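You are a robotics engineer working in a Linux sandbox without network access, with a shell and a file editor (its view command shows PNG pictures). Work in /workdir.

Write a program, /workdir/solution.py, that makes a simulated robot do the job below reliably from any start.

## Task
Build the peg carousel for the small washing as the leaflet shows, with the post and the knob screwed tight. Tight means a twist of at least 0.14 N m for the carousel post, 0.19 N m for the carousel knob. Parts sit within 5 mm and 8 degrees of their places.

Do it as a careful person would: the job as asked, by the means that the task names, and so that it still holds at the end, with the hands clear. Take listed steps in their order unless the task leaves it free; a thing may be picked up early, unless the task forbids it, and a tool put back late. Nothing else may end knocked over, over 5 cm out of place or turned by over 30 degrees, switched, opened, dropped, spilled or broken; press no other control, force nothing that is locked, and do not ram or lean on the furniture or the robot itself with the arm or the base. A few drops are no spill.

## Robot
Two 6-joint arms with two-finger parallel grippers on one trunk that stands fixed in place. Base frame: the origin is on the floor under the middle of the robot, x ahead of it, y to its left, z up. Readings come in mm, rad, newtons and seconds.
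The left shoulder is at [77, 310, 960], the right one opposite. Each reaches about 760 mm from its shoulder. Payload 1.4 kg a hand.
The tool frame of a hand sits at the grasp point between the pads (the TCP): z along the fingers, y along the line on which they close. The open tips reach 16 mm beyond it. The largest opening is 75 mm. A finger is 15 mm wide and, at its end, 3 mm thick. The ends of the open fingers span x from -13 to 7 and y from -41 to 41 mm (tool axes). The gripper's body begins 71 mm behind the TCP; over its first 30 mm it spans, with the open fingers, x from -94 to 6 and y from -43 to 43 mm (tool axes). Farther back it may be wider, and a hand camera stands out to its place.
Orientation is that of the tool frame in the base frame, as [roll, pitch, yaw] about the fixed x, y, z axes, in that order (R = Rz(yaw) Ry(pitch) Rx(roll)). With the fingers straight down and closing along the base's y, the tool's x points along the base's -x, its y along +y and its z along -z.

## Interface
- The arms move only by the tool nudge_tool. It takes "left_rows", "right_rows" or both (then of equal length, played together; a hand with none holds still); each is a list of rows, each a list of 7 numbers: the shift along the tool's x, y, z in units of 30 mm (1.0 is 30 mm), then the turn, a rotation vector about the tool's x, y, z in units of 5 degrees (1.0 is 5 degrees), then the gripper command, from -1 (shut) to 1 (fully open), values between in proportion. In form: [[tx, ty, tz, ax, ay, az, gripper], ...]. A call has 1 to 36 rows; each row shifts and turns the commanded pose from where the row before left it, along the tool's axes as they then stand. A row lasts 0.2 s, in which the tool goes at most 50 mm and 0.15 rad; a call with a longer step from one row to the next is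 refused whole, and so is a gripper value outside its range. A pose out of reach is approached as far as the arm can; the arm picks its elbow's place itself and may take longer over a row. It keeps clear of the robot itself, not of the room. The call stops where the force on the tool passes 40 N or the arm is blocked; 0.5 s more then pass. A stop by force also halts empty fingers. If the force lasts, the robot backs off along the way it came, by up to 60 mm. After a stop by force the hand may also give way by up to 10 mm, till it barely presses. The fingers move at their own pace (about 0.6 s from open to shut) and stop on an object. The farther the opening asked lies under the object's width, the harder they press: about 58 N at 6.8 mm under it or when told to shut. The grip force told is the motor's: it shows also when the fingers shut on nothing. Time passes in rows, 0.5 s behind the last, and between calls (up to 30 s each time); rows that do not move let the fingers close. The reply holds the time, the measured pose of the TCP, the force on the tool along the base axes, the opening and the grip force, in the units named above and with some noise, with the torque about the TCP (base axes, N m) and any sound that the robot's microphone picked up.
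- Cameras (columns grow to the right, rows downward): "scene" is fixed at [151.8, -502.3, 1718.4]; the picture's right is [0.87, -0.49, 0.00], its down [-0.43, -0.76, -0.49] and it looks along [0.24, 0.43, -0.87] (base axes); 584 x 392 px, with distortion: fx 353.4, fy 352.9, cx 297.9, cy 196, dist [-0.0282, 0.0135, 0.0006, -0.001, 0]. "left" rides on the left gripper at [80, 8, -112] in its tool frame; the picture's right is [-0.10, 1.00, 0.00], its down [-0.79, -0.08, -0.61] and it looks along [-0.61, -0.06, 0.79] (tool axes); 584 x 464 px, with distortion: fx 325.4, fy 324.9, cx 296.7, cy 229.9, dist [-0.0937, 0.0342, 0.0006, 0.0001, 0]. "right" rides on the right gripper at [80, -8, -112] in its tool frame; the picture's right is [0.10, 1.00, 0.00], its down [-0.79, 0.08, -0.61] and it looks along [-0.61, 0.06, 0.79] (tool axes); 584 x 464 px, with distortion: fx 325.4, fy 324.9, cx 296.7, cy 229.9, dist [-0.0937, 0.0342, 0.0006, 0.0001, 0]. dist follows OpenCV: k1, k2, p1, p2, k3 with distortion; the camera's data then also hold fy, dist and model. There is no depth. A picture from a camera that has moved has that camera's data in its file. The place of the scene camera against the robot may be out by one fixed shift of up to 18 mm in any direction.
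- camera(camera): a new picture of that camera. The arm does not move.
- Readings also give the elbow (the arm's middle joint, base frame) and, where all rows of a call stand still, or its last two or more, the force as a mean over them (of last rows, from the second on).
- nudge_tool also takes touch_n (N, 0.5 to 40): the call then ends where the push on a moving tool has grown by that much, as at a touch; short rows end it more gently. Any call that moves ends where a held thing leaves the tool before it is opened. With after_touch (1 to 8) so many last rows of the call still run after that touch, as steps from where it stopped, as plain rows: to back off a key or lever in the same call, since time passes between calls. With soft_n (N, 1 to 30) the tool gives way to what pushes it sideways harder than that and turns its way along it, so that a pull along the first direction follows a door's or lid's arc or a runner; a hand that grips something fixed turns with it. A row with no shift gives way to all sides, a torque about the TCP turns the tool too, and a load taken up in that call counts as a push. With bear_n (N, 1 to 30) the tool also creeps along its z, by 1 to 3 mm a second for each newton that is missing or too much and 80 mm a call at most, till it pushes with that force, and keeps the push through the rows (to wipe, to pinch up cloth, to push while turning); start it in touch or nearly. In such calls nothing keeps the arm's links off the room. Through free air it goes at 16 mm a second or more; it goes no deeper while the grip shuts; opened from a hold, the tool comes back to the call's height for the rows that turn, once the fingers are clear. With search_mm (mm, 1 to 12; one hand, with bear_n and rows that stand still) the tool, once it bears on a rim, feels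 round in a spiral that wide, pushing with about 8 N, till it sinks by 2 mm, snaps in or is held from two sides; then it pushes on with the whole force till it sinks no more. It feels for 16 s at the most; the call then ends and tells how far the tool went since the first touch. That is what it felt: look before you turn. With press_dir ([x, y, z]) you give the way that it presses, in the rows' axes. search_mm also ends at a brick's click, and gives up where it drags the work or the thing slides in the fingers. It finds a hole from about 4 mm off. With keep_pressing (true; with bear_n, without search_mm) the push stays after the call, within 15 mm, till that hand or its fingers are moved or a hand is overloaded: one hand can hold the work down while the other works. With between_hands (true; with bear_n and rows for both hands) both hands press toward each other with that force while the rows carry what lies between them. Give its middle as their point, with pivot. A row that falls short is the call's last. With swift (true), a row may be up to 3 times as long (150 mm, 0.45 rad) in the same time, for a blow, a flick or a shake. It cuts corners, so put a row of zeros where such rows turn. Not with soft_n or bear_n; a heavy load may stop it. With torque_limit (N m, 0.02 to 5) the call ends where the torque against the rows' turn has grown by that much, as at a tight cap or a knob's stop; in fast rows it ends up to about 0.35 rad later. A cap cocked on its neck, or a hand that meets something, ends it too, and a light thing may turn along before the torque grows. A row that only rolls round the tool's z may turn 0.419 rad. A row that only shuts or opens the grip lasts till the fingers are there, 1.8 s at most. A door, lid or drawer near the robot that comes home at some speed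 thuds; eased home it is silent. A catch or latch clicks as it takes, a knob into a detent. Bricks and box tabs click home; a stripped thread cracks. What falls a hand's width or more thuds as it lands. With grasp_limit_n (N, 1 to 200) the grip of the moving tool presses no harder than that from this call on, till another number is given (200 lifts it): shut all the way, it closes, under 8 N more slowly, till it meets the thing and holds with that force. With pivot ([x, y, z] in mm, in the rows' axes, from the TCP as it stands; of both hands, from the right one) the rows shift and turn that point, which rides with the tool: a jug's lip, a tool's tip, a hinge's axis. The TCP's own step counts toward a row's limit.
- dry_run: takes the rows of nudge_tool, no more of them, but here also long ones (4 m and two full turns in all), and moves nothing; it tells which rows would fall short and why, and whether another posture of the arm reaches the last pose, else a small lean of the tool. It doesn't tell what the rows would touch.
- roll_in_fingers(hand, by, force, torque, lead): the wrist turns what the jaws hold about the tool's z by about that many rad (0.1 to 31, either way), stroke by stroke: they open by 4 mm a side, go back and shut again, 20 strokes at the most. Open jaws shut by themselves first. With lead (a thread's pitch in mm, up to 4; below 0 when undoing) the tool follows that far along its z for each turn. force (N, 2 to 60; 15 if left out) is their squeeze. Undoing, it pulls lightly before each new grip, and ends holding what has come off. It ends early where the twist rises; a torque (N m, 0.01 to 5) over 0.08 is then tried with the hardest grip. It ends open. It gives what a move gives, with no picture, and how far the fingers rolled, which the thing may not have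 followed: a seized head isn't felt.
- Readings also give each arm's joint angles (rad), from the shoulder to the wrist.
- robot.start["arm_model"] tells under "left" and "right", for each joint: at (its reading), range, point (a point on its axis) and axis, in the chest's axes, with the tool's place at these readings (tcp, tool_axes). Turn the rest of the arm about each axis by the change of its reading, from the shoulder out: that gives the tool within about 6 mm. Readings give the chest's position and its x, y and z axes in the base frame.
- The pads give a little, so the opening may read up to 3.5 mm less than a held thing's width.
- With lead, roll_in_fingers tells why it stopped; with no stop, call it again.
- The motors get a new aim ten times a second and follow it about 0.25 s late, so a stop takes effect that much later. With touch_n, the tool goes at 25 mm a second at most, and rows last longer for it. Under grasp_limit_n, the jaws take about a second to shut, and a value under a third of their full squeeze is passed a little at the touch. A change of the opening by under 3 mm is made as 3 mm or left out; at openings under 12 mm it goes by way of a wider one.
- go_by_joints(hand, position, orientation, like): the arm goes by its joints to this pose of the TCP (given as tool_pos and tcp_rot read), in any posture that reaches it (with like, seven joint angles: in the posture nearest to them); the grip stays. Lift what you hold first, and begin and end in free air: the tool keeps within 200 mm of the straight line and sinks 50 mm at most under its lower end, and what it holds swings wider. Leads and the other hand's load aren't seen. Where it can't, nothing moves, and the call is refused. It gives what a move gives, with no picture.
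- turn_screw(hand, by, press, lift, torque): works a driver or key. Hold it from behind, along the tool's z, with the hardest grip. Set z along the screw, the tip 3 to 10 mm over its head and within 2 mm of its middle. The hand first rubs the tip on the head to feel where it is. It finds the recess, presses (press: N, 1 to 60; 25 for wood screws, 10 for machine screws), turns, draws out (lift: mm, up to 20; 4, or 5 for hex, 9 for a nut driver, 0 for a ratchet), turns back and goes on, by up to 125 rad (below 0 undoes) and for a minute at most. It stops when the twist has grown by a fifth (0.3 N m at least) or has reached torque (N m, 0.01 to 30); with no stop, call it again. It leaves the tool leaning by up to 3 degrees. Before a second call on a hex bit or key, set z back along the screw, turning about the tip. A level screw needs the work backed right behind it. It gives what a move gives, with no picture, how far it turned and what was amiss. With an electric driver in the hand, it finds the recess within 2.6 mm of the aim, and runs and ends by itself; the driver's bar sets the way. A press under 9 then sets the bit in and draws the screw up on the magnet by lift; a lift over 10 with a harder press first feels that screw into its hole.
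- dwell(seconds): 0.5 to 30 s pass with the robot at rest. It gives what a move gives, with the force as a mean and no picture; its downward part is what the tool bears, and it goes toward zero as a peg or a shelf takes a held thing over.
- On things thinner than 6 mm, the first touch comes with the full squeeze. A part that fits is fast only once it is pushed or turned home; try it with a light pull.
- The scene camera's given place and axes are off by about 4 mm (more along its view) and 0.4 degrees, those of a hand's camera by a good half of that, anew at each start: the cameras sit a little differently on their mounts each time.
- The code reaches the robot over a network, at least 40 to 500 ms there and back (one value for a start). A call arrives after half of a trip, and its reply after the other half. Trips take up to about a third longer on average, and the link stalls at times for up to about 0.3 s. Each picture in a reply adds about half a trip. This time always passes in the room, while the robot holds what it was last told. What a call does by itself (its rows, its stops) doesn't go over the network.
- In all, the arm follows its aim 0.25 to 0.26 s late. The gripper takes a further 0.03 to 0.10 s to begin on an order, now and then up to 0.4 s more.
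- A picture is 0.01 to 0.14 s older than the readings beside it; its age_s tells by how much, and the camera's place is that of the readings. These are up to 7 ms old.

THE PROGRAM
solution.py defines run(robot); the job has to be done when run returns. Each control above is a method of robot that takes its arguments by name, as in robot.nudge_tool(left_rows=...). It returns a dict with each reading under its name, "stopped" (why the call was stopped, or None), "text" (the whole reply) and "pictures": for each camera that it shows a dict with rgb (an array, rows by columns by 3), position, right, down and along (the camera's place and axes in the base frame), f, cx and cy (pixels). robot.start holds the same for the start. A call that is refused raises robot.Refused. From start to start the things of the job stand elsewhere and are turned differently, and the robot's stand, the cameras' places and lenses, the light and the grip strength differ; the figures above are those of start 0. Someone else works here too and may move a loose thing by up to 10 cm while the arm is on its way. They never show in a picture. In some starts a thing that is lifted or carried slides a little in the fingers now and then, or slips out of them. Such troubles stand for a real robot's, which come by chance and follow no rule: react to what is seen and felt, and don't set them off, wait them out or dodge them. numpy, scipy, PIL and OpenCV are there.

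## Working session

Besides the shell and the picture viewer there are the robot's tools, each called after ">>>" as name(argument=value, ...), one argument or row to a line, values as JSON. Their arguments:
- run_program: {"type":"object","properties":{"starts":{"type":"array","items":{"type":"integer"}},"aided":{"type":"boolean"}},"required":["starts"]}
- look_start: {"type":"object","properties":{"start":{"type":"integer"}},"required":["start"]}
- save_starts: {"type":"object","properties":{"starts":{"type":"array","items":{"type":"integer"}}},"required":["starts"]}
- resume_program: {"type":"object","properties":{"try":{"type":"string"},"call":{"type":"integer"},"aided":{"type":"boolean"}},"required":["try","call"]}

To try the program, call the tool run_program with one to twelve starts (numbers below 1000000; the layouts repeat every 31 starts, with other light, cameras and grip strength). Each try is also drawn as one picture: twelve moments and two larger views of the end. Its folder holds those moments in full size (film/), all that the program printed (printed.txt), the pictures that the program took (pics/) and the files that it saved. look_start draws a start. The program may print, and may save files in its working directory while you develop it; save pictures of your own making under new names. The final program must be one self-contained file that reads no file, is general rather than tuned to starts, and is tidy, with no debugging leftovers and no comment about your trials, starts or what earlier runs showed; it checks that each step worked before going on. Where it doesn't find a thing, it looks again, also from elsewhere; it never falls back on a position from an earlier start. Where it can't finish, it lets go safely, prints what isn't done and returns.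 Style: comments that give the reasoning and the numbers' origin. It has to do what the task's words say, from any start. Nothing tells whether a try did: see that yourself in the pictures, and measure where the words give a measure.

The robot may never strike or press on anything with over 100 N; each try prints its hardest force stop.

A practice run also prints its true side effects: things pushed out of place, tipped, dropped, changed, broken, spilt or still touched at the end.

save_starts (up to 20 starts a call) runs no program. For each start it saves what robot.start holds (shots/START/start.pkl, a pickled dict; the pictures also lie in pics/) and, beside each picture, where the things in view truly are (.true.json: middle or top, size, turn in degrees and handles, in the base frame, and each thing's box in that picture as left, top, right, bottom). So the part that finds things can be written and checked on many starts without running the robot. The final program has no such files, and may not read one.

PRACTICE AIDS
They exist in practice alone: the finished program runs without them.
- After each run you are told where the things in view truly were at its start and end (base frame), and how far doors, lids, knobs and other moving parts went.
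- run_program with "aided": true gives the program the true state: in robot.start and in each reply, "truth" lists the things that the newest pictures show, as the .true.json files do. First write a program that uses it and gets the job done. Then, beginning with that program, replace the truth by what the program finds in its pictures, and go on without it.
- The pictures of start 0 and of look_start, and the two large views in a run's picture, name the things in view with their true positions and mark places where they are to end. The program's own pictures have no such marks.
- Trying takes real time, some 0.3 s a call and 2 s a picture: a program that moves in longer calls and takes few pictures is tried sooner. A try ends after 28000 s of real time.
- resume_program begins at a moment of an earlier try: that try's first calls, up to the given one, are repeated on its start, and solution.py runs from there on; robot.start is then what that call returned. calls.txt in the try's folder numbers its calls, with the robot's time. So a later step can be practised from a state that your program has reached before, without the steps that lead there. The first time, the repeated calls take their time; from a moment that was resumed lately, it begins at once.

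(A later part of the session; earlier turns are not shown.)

```bash
cd /workdir/dev; wc -l src/*.py; cat hz.py
```

```text
   200 src/a_geometry.py
   251 src/b_shapes.py
   250 src/c_picture.py
   370 src/d_world.py
   194 src/e_finder.py
   302 src/f_hands.py
   418 src/g_moves.py
   498 src/h_job.py
  2483 total
"""dev harness: call counting, checkpoints, logs"""
import os, traceback
from dl import *
class Counted:
    def __init__(s,robot,n=0): s.rb=robot; s.start=robot.start; s.Refused=robot.Refused; s.n=n; s.truth=robot.start.get('truth'); s.pics=0; s.t=robot.start.get('time_s',0)
    def __getattr__(s,name):
        f=getattr(s.rb,name)
        def g(**k):
            s.n+=1
            try: r=f(**k)
            except s.Refused as e: tape(name,k,str(e)); raise
            tape(name,k,r)
            if r.get('truth'): s.truth=r['truth']
            if name=='camera': s.pics+=1
            s.t=r.get('time_s',s.t)
            extra=[l for l in r.get('text','').split('\n') if l and not l.startswith(('left_','right_','time_s','chest','truth','left joints','right joints'))]
            if name!='camera' and (extra or r.get('stopped')): log('TEXT',extra,'| stopped' if r.get('stopped') else '')
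            return r
        return g
TAPE=[None]
def tape(name,k,r):
    if TAPE[0] is False: return
    if TAPE[0] is None:
        TAPE[0]=open('tape.pkl','wb'); pickle.dump(RB[0].start,TAPE[0]); open('prog_used.py','w').write(open(prog.__file__).read())
    if isinstance(r,dict):
        r=dict(r); r['pictures']={c:dict(p,rgb=cv2.imencode('.png',p['rgb'])[1]) for c,p in (r.get('pictures') or {}).items()} if name=='camera' else {}
    pickle.dump((name,k,r),TAPE[0]); TAPE[0].flush()
LOG=[None]; RB=[None]; LOOKS=[]
def log(*a):
    if LOG[0] is None: LOG[0]=open('log.txt','w')
    print('[%d %.0fs]'%(RB[0].n,RB[0].t) if RB[0] else '',*a,file=LOG[0],flush=True)
def say(*a): log(*a); print(*a)
_fit=World.fit; _see=World.see; FITS=[]
def fit(s,picture,side,thing,others,*a,**k):
    f=_fit(s,picture,side,thing,others,*a,**k)
    if f.count>=12: FITS.append('%s%s %.2f%s/%.1f'%((thing.kind[:5] if thing else 'fing'),'*' if thing and thing.holder else '',f.quality,'' if f.colour>.6 else '(c%.1f)'%f.colour,np.linalg.norm(f.step[:3])))
    return f
def see(s,picture,side,openings,*a,**k):
    FITS.clear(); r=_see(s,picture,side,openings,*a,**k)
    if RB[0]:
        log('look',len(LOOKS),side,' '.join(FITS)); back=inv(s.tool(side)@s.mount(side))
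        LOOKS.append(dict(pic=RB[0].pics,side=side,open=dict(openings),tools={h:back@s.tool(h) for h in BASES},things=[(t.kind,back@s.place(t)) for t in s.things],lens=(picture.focal,picture.centre,picture.dist)))
        TAPE[0] is False or (cv2.imwrite('look%03d.png'%(len(LOOKS)-1),picture.rgb[...,::-1]),pickle.dump(LOOKS[-1],open('looks.pkl','ab')))
    return r
World.fit=fit; World.see=see
def checkpoint(obj,name):
    rig=getattr(obj,'rig',obj); rb=rig.robot; rig.robot=None
    pickle.dump((obj,rb.n),open('ck_%s.pkl'%name,'wb')); rig.robot=rb; log('CHECKPOINT',name,rb.n)
def begin(robot,ck=None):
    if ck:
        obj,n=pickle.load(open(ck,'rb')); RB[0]=Counted(robot,n); rig=getattr(obj,'rig',obj); rig.robot=RB[0]
        for t in rig.world.things: t.shape=SHAPES[t.kind]
        for h in rig.hands.values(): h.__dict__.setdefault('sure',False)
        return obj
    RB[0]=Counted(robot); return RB[0]
def compare(world,kinds=None):
    out=[]
    for k,T,t in truth_poses(RB[0].truth or []):
        if kinds and k not in kinds or not world.all(k): continue
        c=lambda th:apply(world.place(th),(th.shape.low+th.shape.high)/2)
        th=min(world.all(k),key=lambda th:np.linalg.norm(c(th)-t['centre']))
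        out.append('%s %s tilt %s yaw %s d%s'%(k,np.array(t['centre']),t['tilt'],t['yaw'],(c(th)-t['centre']).round(1)))
    return '; '.join(out)
_arr=Hand.arrive
def arrive(s,T,*a,**k):
    q=s.joints(T); r=_arr(s,T,*a,**k)
    log('arrive',s.side,(q/DEG).round(0),s.way,((q-s.world.joints[s.side])/DEG).round(2),'miss',(s.tool()[:3,3]-T[:3,3]).round(1)); return r
Hand.arrive=arrive
def st(h): return '%s p%s op %.1f F%s M%s'%(h.side,h.tool()[:3,3].round(1),h.reading('opening'),h.reading('contact_force'),h.reading('ft_torque'))
def deg(s): return (s*[1,1,1,1/DEG,1/DEG,1/DEG]).round(2)

TROUBLES=[]
def _note(*a):
    if a[0]=='TROUBLE': TROUBLES.append(a)
    log(*[np.round(x,2) if isinstance(x,(np.ndarray,float)) else x for x in a])
prog.note=_note
def listing(W):
    TP=truth_poses(RB[0].truth or []); out=[]
    for th in W.things:
        c=apply(W.place(th),(th.shape.low+th.shape.high)/2); m=[(np.linalg.norm(c-t['centre']),t) for k,T,t in TP if k==th.kind]
        n=th.kind+('?' if th.doubted else '')+('' if tilt_of(th.T)<3 else '(%.0f)'%tilt_of(th.T))
        if m: d,tt=min(m,key=lambda x:x[0]); out.append('%s:%.0f%s'%(n,d,'' if abs(tt['tilt']-tilt_of(th.T))<5 else '!T'))
        else: out.append(n)
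    return ' '.join(out)
def full(robot,stop=None,ck=None,most=5,tmax=2000):
    M=begin(robot,ck) if ck else Builder(begin(robot)); W=M.world; t0=time.time()
    sv=Builder.survey; ns=Builder.next_step
    def survey(s):
        if ck: return
        sv(s); log('SURVEY',listing(W))
        if stop=='survey': raise Trouble('stop')
    last=[None]
    def next_step(s):
        if len(TROUBLES)>most or RB[0].t>tmax: raise Trouble('cap')
        r=ns(s); key=(r and r[0],sum(t.fitted for t in W.things))
        if key!=last[0] and not any(h.held for h in s.hands.values()):
            last[0]=key; checkpoint(s,'%02d%s'%(key[1],'t' if r and 'tight' in r[0] else '' if 'foot' in s.done else 'f'))
            if stop and r and stop in r[0]: raise Trouble('stop')
        return r
    Builder.survey=survey; Builder.next_step=next_step
    try: M.build()
    except Exception:
        log(traceback.format_exc()); say('EXC',traceback.format_exc().split('\n')[-2][-150:])
    Builder.next_step=ns
    log(listing(W)); checkpoint(M,'end')
    try: M.finish()
    except Exception: log(traceback.format_exc()); say('EXC finish')
    say('%.0fs real, %.0fs robot, fitted %d'%(time.time()-t0,RB[0].t,sum(t.fitted for t in W.things)))
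```

```bash
cd /workdir/dev; cat src/g_moves.py
```

```text
# --------------------------------------------------------------------------- taking and fitting

# For each round part: the width that is gripped, the height (on the part) of the fingers' lowest
# corner, and how far beyond the TCP the pads meet the part's axis.
ROUND_GRIPS = {"foot": (6.2, 24.8, 12.5), "post": (14, 162, 2), "hub": (24, 29, 8), "disc": (36, 4.5, 12),
               "knob": (34, 3, 9), "peg": (21, 48.5, 10)}
# For each part: how far it is drawn up to come free, how high over its seat it can be carried in, and
# how high over its seat the close fit begins.
HEIGHTS = {"foot": (5, 5, 0), "dish": (30, 30, 4), "post": (55, 22, 2), "hub": (25, 72, 52), "arm": (35, 36, 22),
           "disc": (20, 34, 10), "knob": (25, 22, 2), "peg": (38, 62, 50)}
HOLDER_DEPTHS = {"post": 40, "peg": 23.8}  # these stand in holders on their tray
BACK = at(z=-32)  # so far a hand stays back along its fingers before it takes and after it lets go
DISH_SLANT = 24.4  # its wall goes out by 10 mm in 22 mm


def round_grip(kind, heading, pitch, depth=None):
    _, floor, usual = ROUND_GRIPS[kind]
    depth = depth or usual
    height = floor + (16 - depth) * np.cos(pitch * DEG) + 6 * abs(np.sin(pitch * DEG))
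    return at(z=height) @ pointing(heading, pitch) @ at(z=-depth)


class Grasp:
    """A hand's pose T in a part's frame, the width that it meets there and how wide it opens for it.

    Where the hand can only get there leaning, it comes at the pose first; the pads then turn the part true.
    """

    def __init__(self, T, width, cost, first=None):
        self.T, self.width, self.cost, self.opening = T, width, cost, width + 16
        self.first = T if first is None else first


def grasps(kind, lying):
    """The ways to take a part. Steep hands see more and hang their camera higher."""
    found = []
    if kind == "arm" and lying:  # across the bar's height; the fingers' lowest corner stays 1 mm over the floor
        for side, heading, x, pitch in itertools.product((-90, 90), (0, 180), (-10, 22), range(-50, 51, 10)):
            depth = 16 - (5.5 - 6.5 * abs(np.sin(pitch * DEG))) / np.cos(pitch * DEG)
            found.append(Grasp(at(x, 0, 28.3) @ turn(x=side) @ pointing(heading, pitch) @ at(z=-depth), 11.4, abs(pitch)))
    elif kind == "arm":
        for heading, x, pitch, lean in itertools.product((0, 180), (-15, 10), range(-20, 51, 10), (0, -6, 6, -12, 12)):
            T = at(x, 0, 28) @ pointing(heading, pitch) @ at(z=-8)
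            found.append(Grasp(T, 9.7, abs(pitch) + 5 * abs(lean) + x / 5, at(z=28) @ turn(x=lean) @ at(z=-28) @ T))
    elif kind == "dish":
        for pitch, heading, s in itertools.product(range(0, 61, 10), range(0, 360, 15), (-1, 1)):
            T = at(yaw=heading) @ at(0, s * 61.5, 15.5) @ turn(x=-s * DISH_SLANT) @ pointing(0, pitch) @ at(z=-11)
            found.append(Grasp(T, 2.9, pitch))
    elif lying:  # slanting, so that the hand is over the table before and over the part after
        for pitch, heading in itertools.product(range(-70, 71, 10), range(0, 360, 90)):
            found.append(Grasp(round_grip(kind, heading, pitch, 11.5), ROUND_GRIPS[kind][0], abs(pitch)))
    else:
        for pitch, heading in itertools.product(range(0, 61, 10), range(0, 360, 15)):
            found.append(Grasp(round_grip(kind, heading, pitch), ROUND_GRIPS[kind][0], pitch))
    return found


def strain(hand, poses, spare=0.04):
    """A cost that grows towards the joints' ends, infinite out of reach: the worst of some tool poses (or arrays)."""
    q = hand.world.rough_joints(hand.side, np.array(poses))
    room = hand.world.joint_room(hand.side, q)
    cost = 2 / np.maximum(room, 0.04) + 8 * q[..., 5] ** 2 + 15 * q[..., 4] ** 2 + 40 * np.maximum(1.1 - q[..., 2], 0) ** 2
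    return np.where(room > spare, cost, np.inf).max(0)


class Target:
    """Where a part is to go: a seat in a parent's frame (the base frame for None), once the hub is spun so far."""

    def __init__(self, world, parent, seat, spin=0, cost=0):
        self.parent, self.seat, self.spin, self.cost = parent, seat, spin, cost
        self.T = seat if parent is None else world.spun(parent, spin) @ seat


class Mover:
    """Takes parts and fits them onto or into others."""

    def __init__(self, robot):
        self.rig = Rig(robot)
        self.world, self.hands = self.rig.world, self.rig.hands
        self.failures = 0

    def whim(self, shape=None):
        """An extra cost by chance that grows with each failure of a step, so that another way is tried."""
        return self.rig.random.uniform(0, 25 * self.failures, shape)

    def costs(self, hand, things, targets):
        """For each thing: its grasps, and the cost of carrying it to each of targets with each of them."""
        lift, drop, _ = HEIGHTS[things[0].kind]
        putting = {}
        for thing in things:
            ways = cached(grasps, thing.kind, thing.lies())
            if thing.lies() not in putting:
                T = np.array(targets)[:, None] @ np.array([grasp.T for grasp in ways])
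                putting[thing.lies()] = strain(hand, (T, T @ BACK, at(z=drop) @ T)) + [grasp.cost for grasp in ways]
            T = thing.T @ np.array([grasp.first for grasp in ways])
            yield thing, ways, putting[thing.lies()] + strain(hand, (T, T @ BACK, at(z=lift) @ T))

    def plan(self, things, targets, ignore=()):
        """The easiest (hand, thing, grasp, target) that is in reach and clear at both ends; None if there is none."""
        lift, drop, _ = HEIGHTS[things[0].kind]
        options, rooms, known = [], {}, {}
        for hand in self.hands.values():
            for thing, ways, costs in self.costs(hand, things, [target.T for target in targets]):
                costs = costs + [[target.cost] for target in targets] + self.whim(costs.shape)
                options += [(costs[k, g], hand, thing, ways[g], targets[k]) for k, g in np.argwhere(costs < np.inf)]

        def clear(hand, grasp, place):
            """Whether the hand has room at a thing or a target."""
            if (hand, grasp, place) not in known:
                taking = isinstance(place, Thing)
                T, height = (place.T @ grasp.first, lift) if taking else (raised(place.T, 3) @ grasp.T, drop)
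                if (hand, place) not in rooms:
                    rooms[hand, place] = Room(hand, [*ignore, *([place] if taking else things)], (), 0 if taking else place.spin)
                local = cached(hand_balls, round(grasp.opening))
                known[hand, grasp, place] = all(rooms[hand, place].clearance(hand.joints(P), local) > 0.5
                                                for P in (T, T @ BACK, raised(T, height / 2), raised(T, height)))
            return known[hand, grasp, place]

        for cost, hand, thing, grasp, target in sorted(options, key=lambda o: o[0]):
            if clear(hand, grasp, thing) and clear(hand, grasp, target):
                note("plan", cost, hand.side, thing.kind, "grasp", grasp.cost, "spin", target.spin, len(known))
                return hand, thing, grasp, target
            if len(known) > 4000:  # each check takes some ms
                break
        return None

    def park(self, hand):
        """Takes a hand out of the other's way, to its own side."""
        s = 1 if hand.side == "left" else -1
        T = pose(pointing(s * 35, 15)[:3, :3], (260, s * 480, 1020))
        if apart(hand.tool(), T) > 40:
            hand.travel(T, None if hand.held else 75)

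    def make_way(self, hand):
        """Parks the other hand; this one goes first where it is in the way of that."""
        try:
            self.park(hand.other)
        except NoWay:
            self.park(hand)
            self.park(hand.other)

    def go(self, hand, T, opening=None, berth=300):
        """Travels to T. The other hand is parked first if it is within berth of that place or blocks the way."""
        if np.linalg.norm(hand.other.tool()[:3, 3] - T[:3, 3]) > berth:
            with contextlib.suppress(NoWay):
                return hand.travel(T, opening)
        self.make_way(hand)
        hand.travel(T, opening)

    def approach(self, hand, thing, grasp):
        """Brings the open fingers round a thing, looking twice on the way."""
        self.go(hand, thing.T @ grasp.first @ BACK, grasp.opening)
        self.rig.look([hand], thing)
        if thing.sight:
            hand.arrive(thing.T @ grasp.first @ at(z=-20), onward=hand.tool()[:3, 2])
            self.rig.look([hand], thing)
        if not thing.sight:
            thing.doubted = not thing.fitted
            raise Trouble(f"the {thing.kind} isn't where it was")
        if hand.slide(thing.T @ grasp.first, 7):
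            raise Trouble("the hand met something")

    def grip(self, hand, thing, grasp):
        self.approach(hand, thing, grasp)
        hand.set_opening(0)
        if abs(hand.reading("opening") - grasp.width + 1) > 3.2:
            thing.doubted = True
            raise Trouble(f"the fingers missed the {thing.kind}")
        hand.width, hand.home = grasp.width, inv(self.world.one("peg tray").T) @ thing.T
        thing.T = thing.T @ grasp.first @ inv(grasp.T)
        self.world.take(thing, hand.side, spread(0.7, 1.5))

    def take(self, hand, thing, grasp):
        self.grip(hand, thing, grasp)
        hand.slide(raised(hand.tool(), HEIGHTS[thing.kind][0]), 7)
        self.world.loosen([thing], spread(0.5, 1.5), np.eye(4))
        self.look_at_load(hand, [hand])
        note("in hand", to_step(grasp.T @ thing.T) / [1, 1, 1, DEG, DEG, DEG])

    def look_at_load(self, hand, eyes, *focus):
        if not hand.holds():
            raise Trouble(f"the {hand.held.kind} slipped out of the fingers")
        self.rig.look(eyes, *focus)

    def let_go(self, hand):
        hand.set_opening(hand.width + 16)
        hand.slide(hand.tool() @ BACK)

    def set_down(self, hand, T):
        """Puts what a hand holds down at a rest pose."""
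        thing, lift = hand.held, HEIGHTS[hand.held.kind][0]
        self.go(hand, raised(T, lift + 5) @ inv(thing.T))
        for _ in range(2):
            self.look_at_load(hand, [hand])
            hand.arrive(raised(T, lift - 8) @ inv(thing.T), thing.T[:3, 3])
        hand.slide(T @ inv(thing.T), 5, touch_n=8)
        self.leave(hand, T)

    def leave(self, hand, T):
        """Lets go of a part that rests at T."""
        thing = hand.held
        self.world.reset(thing, T, spread([2, 2, 0.5], [1.5, 1.5, 3 if thing.kind in YAW_SIGMA or tilt_of(T) > 45 else 0.01]))
        self.let_go(hand)
        self.rig.look([hand], thing)
        thing.doubted = not thing.sight

    def give_back(self, hand):
        """Puts what a hand holds back where it was; failing that, at a free place that the hand gets to."""
        thing, tray = hand.held, self.world.one("peg tray")
        with contextlib.suppress(NoWay):
            if thing.kind not in HOLDER_DEPTHS or tilt_of(hand.home) > 45:
                return self.set_down(hand, tray.T @ hand.home)
            Insertion(self, hand, Target(self.world, tray, hand.home), HEIGHTS[thing.kind][0], HOLDER_DEPTHS[thing.kind]).run()
            return self.leave(hand, tray.T @ hand.home)
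        rests = [at(yaw=yaw) @ rest for rest, _ in RESTS[thing.kind] for yaw in range(0, 360, 45)]
        for T in sorted(self.free_places(thing, rests, 60), key=lambda T: strain(hand, [T @ inv(thing.T)]))[:40]:
            q = hand.joints(T @ inv(thing.T))
            if joint_room(q) > 0.02 and Room(hand, (), ()).clearance(q, cached(hand_balls, round(hand.width + 16))) > 0:
                with contextlib.suppress(NoWay):
                    return self.set_down(hand, T)
        raise NoWay(f"the {thing.kind} can't be put down")

    def views(self, hand, point, distance, pitch):
        """(cost, tool pose, direction) for the views of a point from about that distance and pitch that are in reach."""
        mount, radial = self.world.mount(hand.side), bearing(point - BASES[hand.side])
        for turned, tipped, far, angle in itertools.product(range(-105, 106, 15), range(0, 51, 10), (1, 1.25, 1.6, 2.1), (12, 28)):
            # Up to 35 degrees from the fingers' direction, the gripper doesn't hide what the camera looks at.
            ray = np.array([-np.sin(angle * DEG), 0, np.cos(angle * DEG)])
            T = at(*point) @ pointing(radial + turned, tipped) @ at(*-mount[:3, 3] - far * distance * ray)
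            cost = strain(hand, [T]) + 0.7 * abs(tipped + angle - 20 - pitch) + 70 * far
            if cost < np.inf:
                yield cost + self.whim(), T, T[:3, :3] @ ray

    @staticmethod
    def clear_views(hand, views, room):
        local = hand.outline(75)
        return (view for view in sorted(views, key=lambda v: v[0]) if room.clearance(hand.joints(view[1]), local) > 18)

    @staticmethod
    def take_view(hand, views):
        for _, T, ray in itertools.islice(views, 5):
            with contextlib.suppress(NoWay):
                if np.abs(to_step(inv(hand.tool()) @ T) * [1, 1, 1, 150, 150, 150]).max() > 10 or hand.asked < 75:
                    hand.travel(T, 75)
                return ray
        raise NoWay("no camera can get a view")

    def watch(self, hand, point, distance, pitch=0, heading=None):
        """Brings a hand's camera to where it sees a point from about that distance, pitch and heading."""
        heading = bearing(point - BASES[hand.side]) if heading is None else heading
        views = [(cost + 0.6 * abs(wrap(bearing(ray) - heading)), T, ray) for cost, T, ray in self.views(hand, point, distance, pitch)]
        self.take_view(hand, self.clear_views(hand, views, Room(hand)))

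    def witness(self, hand, poses, points, across):
        """Brings a camera to where it sees these points crosswise to another view, and tells its direction.

        The other hand will work at these poses; the points have to show with it at the first.
        """
        world, other, middle = self.world, hand.other, points.mean(0)
        joints = [other.joints(T) for T in poses]
        links = link_balls(*world.true_chain(other.side, joints[0])[1:])
        bodies = [(cached(hand_outline, round(other.reading("opening"))), poses[0])]
        bodies += [(t.shape, t.T) for t in world.things if t.fitted]

        def with_sight(cost, T, ray):
            back = inv(T @ world.mount(hand.side))
            shown = len(unhidden(apply(back, points), [(shape, back @ P) for shape, P in bodies])) / len(points)
            behind_arm = (cdist(np.linspace(inv(back)[:3, 3], middle, 12), links[:, :3]) < links[:, 3]).any()
            return cost + 150 * (1 - shown) + 500 * behind_arm, T, ray

        views = [(cost + 200 * (across @ ray) ** 2, T, ray) for cost, T, ray in self.views(hand, middle, 190, 40)]
        views = itertools.islice(self.clear_views(hand, views, Room(hand, others=joints + [world.joints[other.side]])), 40)
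        return self.take_view(hand, sorted(itertools.starmap(with_sight, views), key=lambda v: v[0]))

    def spin(self, angle):
        """Turns the hub by as much of that angle as one sweep allows: open fingers take a fitted arm round."""
        world, axis = self.world, at(*self.world.one("hub").T[:3, 3])
        angles = np.linspace(0, angle, 2 + int(abs(angle) / 4))
        turns = np.array([axis @ at(yaw=a) @ inv(axis) for a in angles])
        options = []
        for hand, arm, grasp in itertools.product(self.hands.values(), world.all("arm", fitted=True), cached(grasps, "arm", False)):
            if np.allclose(grasp.first, grasp.T) and not hand.held:
                T = turns @ arm.T @ grasp.T
                costs = np.maximum.accumulate(strain(hand, (T, T @ BACK)))
                options += [(cost + grasp.cost - 2 * abs(angles[k]) + self.whim(), k, hand, arm, grasp) for k, cost in enumerate(costs)
                            if cost < np.inf and (abs(angles[k]) > 20 or k == len(angles) - 1)]
        for _, k, hand, arm, grasp in sorted(options, key=lambda o: o[0])[:600]:
            local = cached(hand_balls, round(grasp.opening))
            if all(Room(hand, [arm], (), angles[i]).clearance(hand.joints(turns[i] @ arm.T @ grasp.T @ back), local) > 2
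                   for i in (0, k, k // 2) for back in (np.eye(4), BACK)):
                break
        else:
            raise Trouble("no hand can turn the hub")
        note("spin", angle, angles[k], hand.side)
        self.approach(hand, arm, grasp)
        hand.set_opening(grasp.width + 5)
        axis = at(*world.one("hub").T[:3, 3])
        hand.glide([axis @ at(yaw=angles[k] * t) @ inv(axis) @ arm.T @ grasp.T for t in eased(k + 3)])
        world.loosen(world.rotor(), spread(0, [0, 0, 2]), axis, at(yaw=angles[k]))
        hand.width = grasp.width
        self.let_go(hand)
        world.shaken(0.5)
        self.rig.look([hand], arm, world.one("hub"))
        note("spun", yaw_of(world.one("hub").T))

    def free_places(self, thing, rests, step):
        """Poses on a grid at which a thing could rest, 12 mm from all else and within the span of the trays."""
        world = self.world
        corners = np.concatenate([apply(t.T, t.shape.corners) for t in world.things if t.kind in TRAYS])
        low, high = corners.min(0)[:2], corners.max(0)[:2]
        bodies = [(t.shape, inv(world.place(t))) for t in world.things if t is not thing]
        for x, y, rest in itertools.product(np.arange(low[0], high[0], step), np.arange(low[1], high[1], step), rests):
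            T = at(x, y, world.floor(np.array([x, y, 0]))) @ rest
            points = apply(T, thing.shape.skin[::1 + len(thing.shape.skin) // 60])
            points[:, 2] = np.maximum(points[:, 2], T[2, 3] - rest[2, 3] + 12)  # the floor itself is no obstacle
            if (points[:, :2] > low).all() and all(
                    shape.beyond(apply(back, points), 12) or shape.distance(apply(back, points)).min() > 12 for shape, back in bodies):
                yield T


class Insertion:
    """Brings the part that a hand holds into its seat, while the other hand's camera watches from the side."""
    HOVER = 3  # mm over the rim; the height is known to about 1 mm
    # Where it keeps landing on the rim, the pictures err; then the aim goes round by about the fit's play.
    ROUND = 0.7 * np.array([(0, 0), (1, 0), (-1, 0), (0, 1), (0, -1), (0, 0), (0, 0)])

    def __init__(self, mover, hand, target, drop, rim):
        self.mover, self.world, self.hand, self.thing = mover, mover.world, hand, hand.held
        self.parent, self.seat, self.drop, self.rim = target.parent, target.seat, drop, rim
        self.lead = np.array([TENON_X * (self.thing.kind == "arm"), 0, 0])  # the point that goes in first
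        # The post and the foot are plain and soon hidden, so the parts on them stand in for them.
        self.guides = [self.parent] + [t for t in self.world.carousel() if t.kind in UNMISTAKABLE and t is not self.parent
                                       and self.parent.kind in ("foot", "post")]
        self.aside = np.zeros(2)  # is added to the aim
        self.eyes, self.view = [hand], None  # the best camera first, and the direction of the other hand's view

    def over(self, height):
        """The tool pose with the part that high over its seat."""
        return self.parent.T @ raised(self.seat, height) @ at(*self.aside) @ inv(self.thing.T)

    def look(self, eyes):
        """Tells how far the leading point is from its seated place."""
        self.mover.look_at_load(self.hand, eyes, *self.guides, self.thing)
        return apply(inv(self.parent.T @ self.seat) @ self.world.place(self.thing), self.lead) - self.lead

    def new_view(self):
        T, skin = self.over(self.rim + self.HOVER), self.thing.shape.skin
        points = apply(T @ self.thing.T, skin[np.argsort(np.linalg.norm(skin - self.lead, axis=1))[:24]])
        across = points.mean(0) - (T @ self.world.mount(self.hand.side))[:3, 3] if self.view is None else self.view
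        with contextlib.suppress(NoWay):
            self.view = self.mover.witness(self.hand.other, [T, self.over(self.drop), self.over(0), self.over(0) @ BACK],
                                           points, across / np.linalg.norm(across))
            self.eyes = [self.hand.other, self.hand]
        note("view", self.view)

    def carry_in(self):
        self.mover.go(self.hand, self.over(self.drop), berth=0)
        self.new_view()
        if self.view is None:
            self.mover.park(self.hand.other)
        self.world.loosen([self.thing], spread([1, 0.1, 1], [0.3, 2, 0.3]), np.eye(4))  # it may have slid between the pads
        note("carried", self.look(self.eyes))
        if not self.thing.sight or not any(guide.sight for guide in self.guides):
            raise Trouble(f"the {self.thing.kind} or its place can't be made out")
        if self.thing.kind == "post":  # its own hand's camera looks along it, so it takes two views from the side
            self.new_view()

    def arrive(self, height, learn=True):
        self.hand.arrive(self.over(height), apply(self.thing.T, self.lead), learn=learn)

    def align(self):
        """Practises the way down, ending over the rim, till the arm and the pictures agree on it."""
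        hover = self.rim + self.HOVER * (2 if self.thing.kind == "post" else 1)
        for count in range(4):
            self.arrive(hover)
            miss = self.look(self.eyes if count == 0 or self.thing.kind == "post" else self.eyes[-1:])
            note("hover", miss)
            if np.linalg.norm(miss[:2] - self.aside) < 0.65 and abs(miss[2] - hover) < 1.5 and self.hand.arrivals > 1:
                return
        if np.linalg.norm(miss - np.r_[self.aside, hover]) > 3.5:
            raise Trouble(f"the {self.thing.kind} can't be lined up")

    def enter(self):
        """Goes down as practised, but past the rim, and on to the seat if it is in. Tells where the part got to."""
        self.arrive(self.rim - 2.5, learn=False)
        if self.rim > 6:  # a push of 5 mm is about 10 N; the hub rocks by 3 mm under a peg
            depth = 7 if self.thing.kind == "peg" else 5
            self.hand.slide(self.over(self.rim - depth), 3)
            if self.thing.kind == "peg":
                self.world.shaken(0)
            miss = self.look(self.eyes[:1])
            note("probe", miss, self.hand.reading("contact_force"))
            if miss[2] > self.rim - 2.2:
                return miss
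        for push in range(3):
            self.hand.slide(self.over(-1.5 - push), 5, touch_n=8 + 2 * push)
            miss = self.look(self.eyes[:1])
            note("pushed", miss, self.hand.reading("contact_force"))
            if not 1.5 < miss[2] < self.rim - 4:
                break
        return miss

    def run(self):
        self.carry_in()
        for tries, offset in enumerate(self.ROUND):
            self.align()
            miss = self.enter()
            if miss[2] < 1.5 and np.linalg.norm(miss[:2]) < (3.5 if self.rim > 6 else 2.5):
                return
            self.hand.slide(self.over(self.rim + 10), 5)
            self.aside = np.clip(self.aside + 0.5 * (offset - miss[:2]) + 0.5 * offset, -1.3, 1.3)
            self.world.loosen([self.thing], spread(0.3, [0.1, 1.5, 0.1]), np.eye(4))  # a push turns it between the pads
            self.world.shaken(0.3, 1)
            if tries % 2:
                self.new_view()
        raise Trouble(f"the {self.thing.kind} doesn't go in")
```

```bash
cd /workdir/dev; cat src/f_hands.py
```

```text
# ------------------------------------------------------------------------------------- hands

def read_pose(reply, side):
    return pose(Rotation.from_euler("xyz", reply[side + "_tcp_rot"]).as_matrix(), reply[side + "_tool_pos"])


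def eased(n):
    """n fractions of a way that begins and ends slowly."""
    t = np.arange(1, n + 1) / n
    return t - 0.7 * np.sin(2 * np.pi * t) / (2 * np.pi)


class Room:
    """What one hand has to keep clear of: the table, the things, the trunk and the other arm."""
    # The trunk as dry_run shows it: a beam up to this x and z, and the shoulders and chest as balls on it.
    BEAM = np.array([150, 895])
    TRUNK = np.array([(60, y, z, 45) for y in (-300, 300) for z in (920, 960, 1000)] + [(0, 0, 930, 70), (0, 0, 1000, 70)])

    def __init__(self, hand, ignore=(), others=None, spin=0):
        """others are the joint angles at which the other arm is to be reckoned with; its present ones by default."""
        self.world, self.side = hand.world, hand.side
        others = [self.world.joints[hand.other.side]] if others is None else others
        # The robot's own guard stops a hand some 40 mm short of the other one.
        self.other = np.concatenate([self.TRUNK + [0, 0, 0, 10]] + [hand.other.balls(q) + [0, 0, 0, 45] for q in others])
        things = [t for t in self.world.things if t not in ignore and t.holder != self.side]
        self.bodies = [(t.shape, inv(self.world.spun(t, spin))) for t in things]

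    def clearance(self, q, local):
        """The least gap (mm, up to 40) of an arm whose joints read q and whose hand is these balls."""
        T, points, axes = self.world.true_chain(self.side, q)
        links = link_balls(points, axes)
        centres, radii = np.r_[apply(T, local[:, :3]), links[:, :3]], np.r_[local[:, 3], links[:, 3]]
        gap = min(40.0, (centres[:, 2] - radii).min() - self.world.charted,
                  (np.linalg.norm(np.maximum(centres[:, ::2] - self.BEAM, 0), axis=1) - radii).min(),
                  (cdist(centres, self.other[:, :3]) - radii[:, None] - self.other[:, 3]).min())
        for shape, back in self.bodies:
            p = apply(back, centres)
            near = np.linalg.norm(np.maximum(np.maximum(shape.low - p, p - shape.high), 0), axis=1) - radii < gap
            if near.any():
                gap = min(gap, (shape.distance(p[near]) - radii[near]).min())
        return gap


class Hand:
    """One arm. Its poses are true ones; the filter's errors turn them into what has to be commanded."""
    LAG = np.array([0.1, 0.22, 0.17, 0.6, 0.5, 0.55]) * DEG  # friction leaves a moving joint so far behind
    LEVERS = np.array([450, 450, 400, 250, 170, 100])  # mm that the hand goes for a rad of each joint

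    def __init__(self, rig, side):
        self.rig, self.world, self.side = rig, rig.world, side
        self.command, self.sure = read_pose(rig.reply, side), False  # the robot's commanded pose
        self.asked = 75.0  # the opening that the fingers are told
        self.width, self.home = 0.0, None  # the width that they gripped last, and that thing's place from the peg tray
        self.idle_twists = [0.05]  # what it reads about the upright (N m) after turning a free screw
        self.way = np.zeros(6)  # the way (-1 to 1) that each joint is told to lead
        self.bias, self.arrivals, self.run_up = np.zeros(6), 0, None  # what the arrivals at this place have taught

    @property
    def other(self):
        return self.rig.hands["left" if self.side == "right" else "right"]

    @property
    def held(self):
        return next((t for t in self.world.things if t.holder == self.side), None)

    def holds(self):
        """Whether the fingers still stand on a thing of the width that they took; the pads give by up to 3.5 mm."""
        return self.reading("opening") > max(self.width - 5, 0.6)

    def reading(self, name):
        return self.rig.reply[f"{self.side}_{name}"]

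    def tool(self):
        return self.world.tool(self.side)

    def joints(self, T):
        return self.world.joints_for(self.side, T)

    def reaches(self, T, spare=0.02):
        return self.world.joint_room(self.side, self.joints(T)) > spare

    def outline(self, opening=None):
        """The hand's balls and those of its load, in the tool frame."""
        balls, load = cached(hand_balls, round(self.reading("opening") if opening is None else opening)), self.held
        return np.r_[balls, np.c_[apply(load.T, load.shape.skin), np.zeros(len(load.shape.skin))]] if load else balls

    def balls(self, q):
        """Fewer and larger balls, for the whole arm with its load when the joints read q."""
        T, points, axes = self.world.true_chain(self.side, q)
        local = self.outline()
        local = np.r_[local[local[:, 3] > 10][::2], local[local[:, 3] <= 10][::9] + [0, 0, 0, 6], [(-10, 0, -10, 20)]]
        return np.r_[np.c_[apply(T, local[:, :3]), local[:, 3]], link_balls(points, axes)]

    # Commands

    def send(self, path, **options):
        """Plays these joint angles, one for each row, and tells why the robot stopped, if it did."""
        poses, last = [], self.command
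        for q in path:
            poses += between(last, chain(self.side, q)[0], 46, 8)
            last = poses[-1]
        for first in range(0, len(poses), 36):
            rows = []
            for T in poses[first:first + 36]:
                step = to_step(inv(self.command) @ T)
                rows.append([float(v) for v in (*step[:3] / 30, *step[3:] / DEG / 5, self.asked / 37.5 - 1)])
                self.command = T
            reply = self.rig.call("nudge_tool", **{self.side + "_rows": rows}, **options)
            if reply["stopped"]:  # the robot then takes the measured pose for its command
                self.command, self.sure = read_pose(reply, self.side), False
                return reply["stopped"]
            if any(name.startswith(self.side + " hand out of reach") for name in reply):
                self.command = chain(self.side, self.world.joints[self.side] + self.bias + self.way * self.LAG)[0]
                self.sure = False
                raise Trouble("the arm fell short of a pose")
        return None

    def step_to(self, q):
        """A short way by the joints. It ends twice as exactly as rows do, and sets the command that rows start from."""
        T = chain(self.side, q)[0]
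        try:
            reply = self.rig.call("go_by_joints", hand=self.side, position=T[:3, 3].tolist(), like=self.reading("joint angles"),
                                  orientation=Rotation.from_matrix(T[:3, :3]).as_euler("xyz").tolist())
        except self.rig.robot.Refused:
            return self.send([q])
        self.command, self.sure = read_pose(reply, self.side) if reply["stopped"] else T, not reply["stopped"]
        return reply["stopped"]

    def settle(self):
        """The robot's command isn't told, so after a stop it is set anew."""
        if not self.sure:
            self.step_to(self.commanded())

    def commanded(self):
        return joints_for(self.side, self.command)

    def set_opening(self, opening, **options):
        self.asked = float(np.clip(opening, 0, 75))
        self.send([self.commanded()], **options)

    def glide(self, poses, **options):
        """Follows these poses, one for each row, with each joint told to lead by its friction's lag."""
        path, last = [], self.commanded() - self.bias - self.way * self.LAG
        for T in poses:
            q = self.joints(T)
            self.way = np.clip(self.way + (q - last) / (0.15 * DEG), -1, 1)
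            path.append(q + self.bias + self.way * self.LAG)
            last = q
        return self.send(path, **options)

    def aim(self):
        """The true pose that the command stands for."""
        return self.world.true_chain(self.side, self.commanded() - self.bias - self.way * self.LAG)[0]

    def slide(self, T, pace=12, **options):
        return self.glide(between(self.aim(), T, pace, pace / 3), **options)

    def arrive(self, T, point=(0, 0, 0), onward=-UP, learn=True):
        """Brings a point of the tool frame to its place at T, along onward, and learns from the miss.

        Only a joint that has been moving for a while lags by the same angle each time. So the run-up of
        12 mm also turns the tool about the point, in the way that moves even the idlest joint the most.
        """
        if np.abs((self.joints(T) - self.world.joints[self.side]) * self.LEVERS).max() > 70:  # too far to go unchecked
            self.travel(moved(T, -12 * onward))
        if self.run_up is None:
            pivot = at(*apply(T, point))
            starts = self.world.rough_joints(self.side, np.array(
                [moved(pivot @ turn(*a) @ inv(pivot) @ T, -12 * onward) for a in itertools.product((-1.6, 0, 1.6), repeat=3)]))
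            ways = self.world.rough_joints(self.side, T) - starts
            self.run_up = ways[np.argmax((np.abs(ways) / (self.LAG + 0.5 * DEG)).min(1) + np.minimum(
                self.world.joint_room(self.side, starts) - 0.02, 0) * 100 - np.abs(ways).max(1) / (20 * DEG))]
        q, self.way = self.joints(T), np.sign(self.run_up)
        lead = self.way * self.LAG
        if self.send([q + self.bias - self.run_up - lead]) or self.step_to(q + self.bias + lead):
            raise Trouble("the hand met something")
        self.rig.call("dwell", seconds=0.6)  # that move replies while the arm still has 2 mm to go
        if learn:
            self.arrivals += 1
            self.bias = np.clip(self.bias + max(1 / self.arrivals, 0.4) * (q - self.world.joints[self.side]), -1.2 * DEG, 1.2 * DEG)

    # Ways through the room

    def waypoints(self, T):
        """Joint angles for poses near T: back along the fingers, higher up and farther in or out."""
        out = (T[:3, 3] - BASES[self.side]) * [1, 1, 0]
        radius = np.linalg.norm(out)
        shifts = [up * UP - inward * out / radius for up in (0, 35, 80, 140, 220) for inward in (-50, 0, 50, 110, 190)
                  if radius - inward > 170 and (up or inward)]
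        for shift in shifts + [T[:3, :3] @ v for v in ((0, 0, -30), (0, 0, -70), (50, 0, -10), (-50, 0, -10))]:
            for pitch in (0, 15, 30, 45):
                q = self.joints(pose(rot(np.cross(out, UP) / radius * pitch * DEG) @ T[:3, :3], T[:3, 3] + shift))
                if self.world.joint_room(self.side, q) > 0.03:
                    yield q
                    break

    def route(self, goal, room, scatter):
        """A short and roomy way to these joint angles as stretches (from, to, gaps on the way); None if there is none.

        It leads over the waypoints of both ends and so many poses that are scattered round them by chance.
        """
        local, ends = self.outline(), np.array([self.world.joints[self.side], goal])
        end_gaps = np.array([room.clearance(q, local) for q in ends])
        nodes = [*ends]
        for end, gap in zip(ends, end_gaps):
            nodes += [q for q in self.waypoints(self.world.true_chain(self.side, end)[0]) if room.clearance(q, local) > 12]
            near = (end + self.rig.random.normal(size=6) * size / self.LEVERS for size in np.tile((12, 25, 50, 90), 5 * scatter))
            nodes += itertools.islice((q for q in near if self.world.joint_room(self.side, q) > 0.02
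                                       and room.clearance(q, local) > min(gap + 5, 14)), scatter)
        lengths = cdist(np.array(nodes) * self.LEVERS, np.array(nodes) * self.LEVERS) + 40  # a corner costs time
        cost, stretches = lengths + 80, {}  # a stretch that has been checked is preferred

        def toll(a, b):
            """12 mm cover the arm's lag and swing, and 28 mm the map's errors too; the ends may be tighter."""
            way = np.linspace(a, b, int(np.linalg.norm((b - a) * self.LEVERS) / 14) + 3)
            far = cdist(way * self.LEVERS, ends * self.LEVERS)
            gaps = np.zeros(len(way))
            for i in np.argsort(-(np.arange(len(way)) * 0.618 % 1)):  # in scattered order, to meet an obstacle early
                gaps[i] = room.clearance(way[i], local)
                if gaps[i] < min(12, *(end_gaps - 1 + 0.1 * far[i])):
                    return np.inf, None
            wanted = np.minimum(28, (end_gaps + 0.35 * far).min(1))
            return 0.6 * np.sum(np.maximum(wanted - gaps, 0) ** 2), (a, b, gaps)

        while len(stretches) < 2500:
            length, before = dijkstra(cost, indices=1, return_predecessors=True)
            if np.isinf(length[0]):
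                break
            path = [0]
            while path[-1] != 1:
                path.append(before[path[-1]])
            edges = list(itertools.pairwise(path))
            for edge in edges:
                if edge not in stretches:
                    extra, stretches[edge] = toll(*(nodes[i] for i in edge))
                    cost[edge] = cost[edge[::-1]] = lengths[edge] + extra
                    if extra > 80:
                        break
            else:
                return [stretches[edge] for edge in edges]
        return None

    def travel(self, T, opening=None):
        """Goes to T by a clear way, slowly at corners and in tight places, with the narrower of both openings."""
        goal, room = self.joints(T), Room(self)
        if not self.reaches(T, 0) or room.clearance(goal, self.outline(opening)) < -3:
            raise NoWay("there is no room for the hand")
        self.settle()
        if opening is not None and opening < self.asked - 3:
            self.set_opening(opening)
        stretches = self.route(goal, room, 0) or self.route(goal, room, 40)
        if stretches is None:
            raise NoWay("there is no clear way for the hand")
        self.way, self.bias, self.arrivals, self.run_up = np.zeros(6), np.zeros(6), 0, None
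        path = []
        for a, b, gaps in stretches:
            along = np.linspace(0, np.linalg.norm((b - a) * self.LEVERS) + 1e-6, len(gaps))
            limits = np.clip(1.6 * gaps, 10, 46)  # mm a row
            limits[[0, -1]] = 7
            paces = np.sqrt((limits ** 2 + 20 * np.abs(along[:, None] - along)).min(1))  # 10 mm a row faster with each row
            times = np.r_[0, np.cumsum(2 * np.diff(along) / (paces[1:] + paces[:-1]))]
            rows = np.linspace(0, times[-1], int(times[-1]) + 2)[1:]
            path += [a + t * (b - a) for t in np.interp(rows, times, along / along[-1])]
        if self.send(path):
            raise Trouble("the hand met something")
        if opening is not None and opening > self.asked:
            self.set_opening(opening)


class Rig:
    """The robot's two hands and cameras, with the filter that is fed by them."""

    def __init__(self, robot):
        self.robot, self.reply, self.random = robot, robot.start, np.random.default_rng(0)
        mounts = {s: inv(read_pose(self.reply, s)) @ Picture(self.reply["pictures"][s]).given for s in BASES}
        self.world = World(mounts, {s: joints_for(s, read_pose(self.reply, s)) for s in BASES})
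        self.hands = {side: Hand(self, side) for side in BASES}

    def call(self, name, **arguments):
        self.reply = getattr(self.robot, name)(**arguments)
        for side in BASES:
            self.world.follow(side, joints_for(side, read_pose(self.reply, side)))
        return self.reply

    def openings(self):
        return {side: hand.reading("opening") for side, hand in self.hands.items()}

    def shoot(self, hand):
        picture = Picture(self.robot.camera(camera=hand.side)["pictures"][hand.side])
        self.world.follow(hand.side, joints_for(hand.side, picture.given @ inv(self.world.mounts[hand.side])))
        return picture

    def look(self, hands, *focus, most=8):
        """Takes a picture with each hand and fits what they show; a thing is in sight if any of them shows it."""
        sights = {}
        for hand, picture in [(hand, self.shoot(hand)) for hand in hands]:
            self.world.see(picture, hand.side, self.openings(), focus, most)
            sights.update({t: t.sight or sights.get(t, False) for t in self.world.things if t.sight is not None})
        for thing, sight in sights.items():
            thing.sight = sight
```

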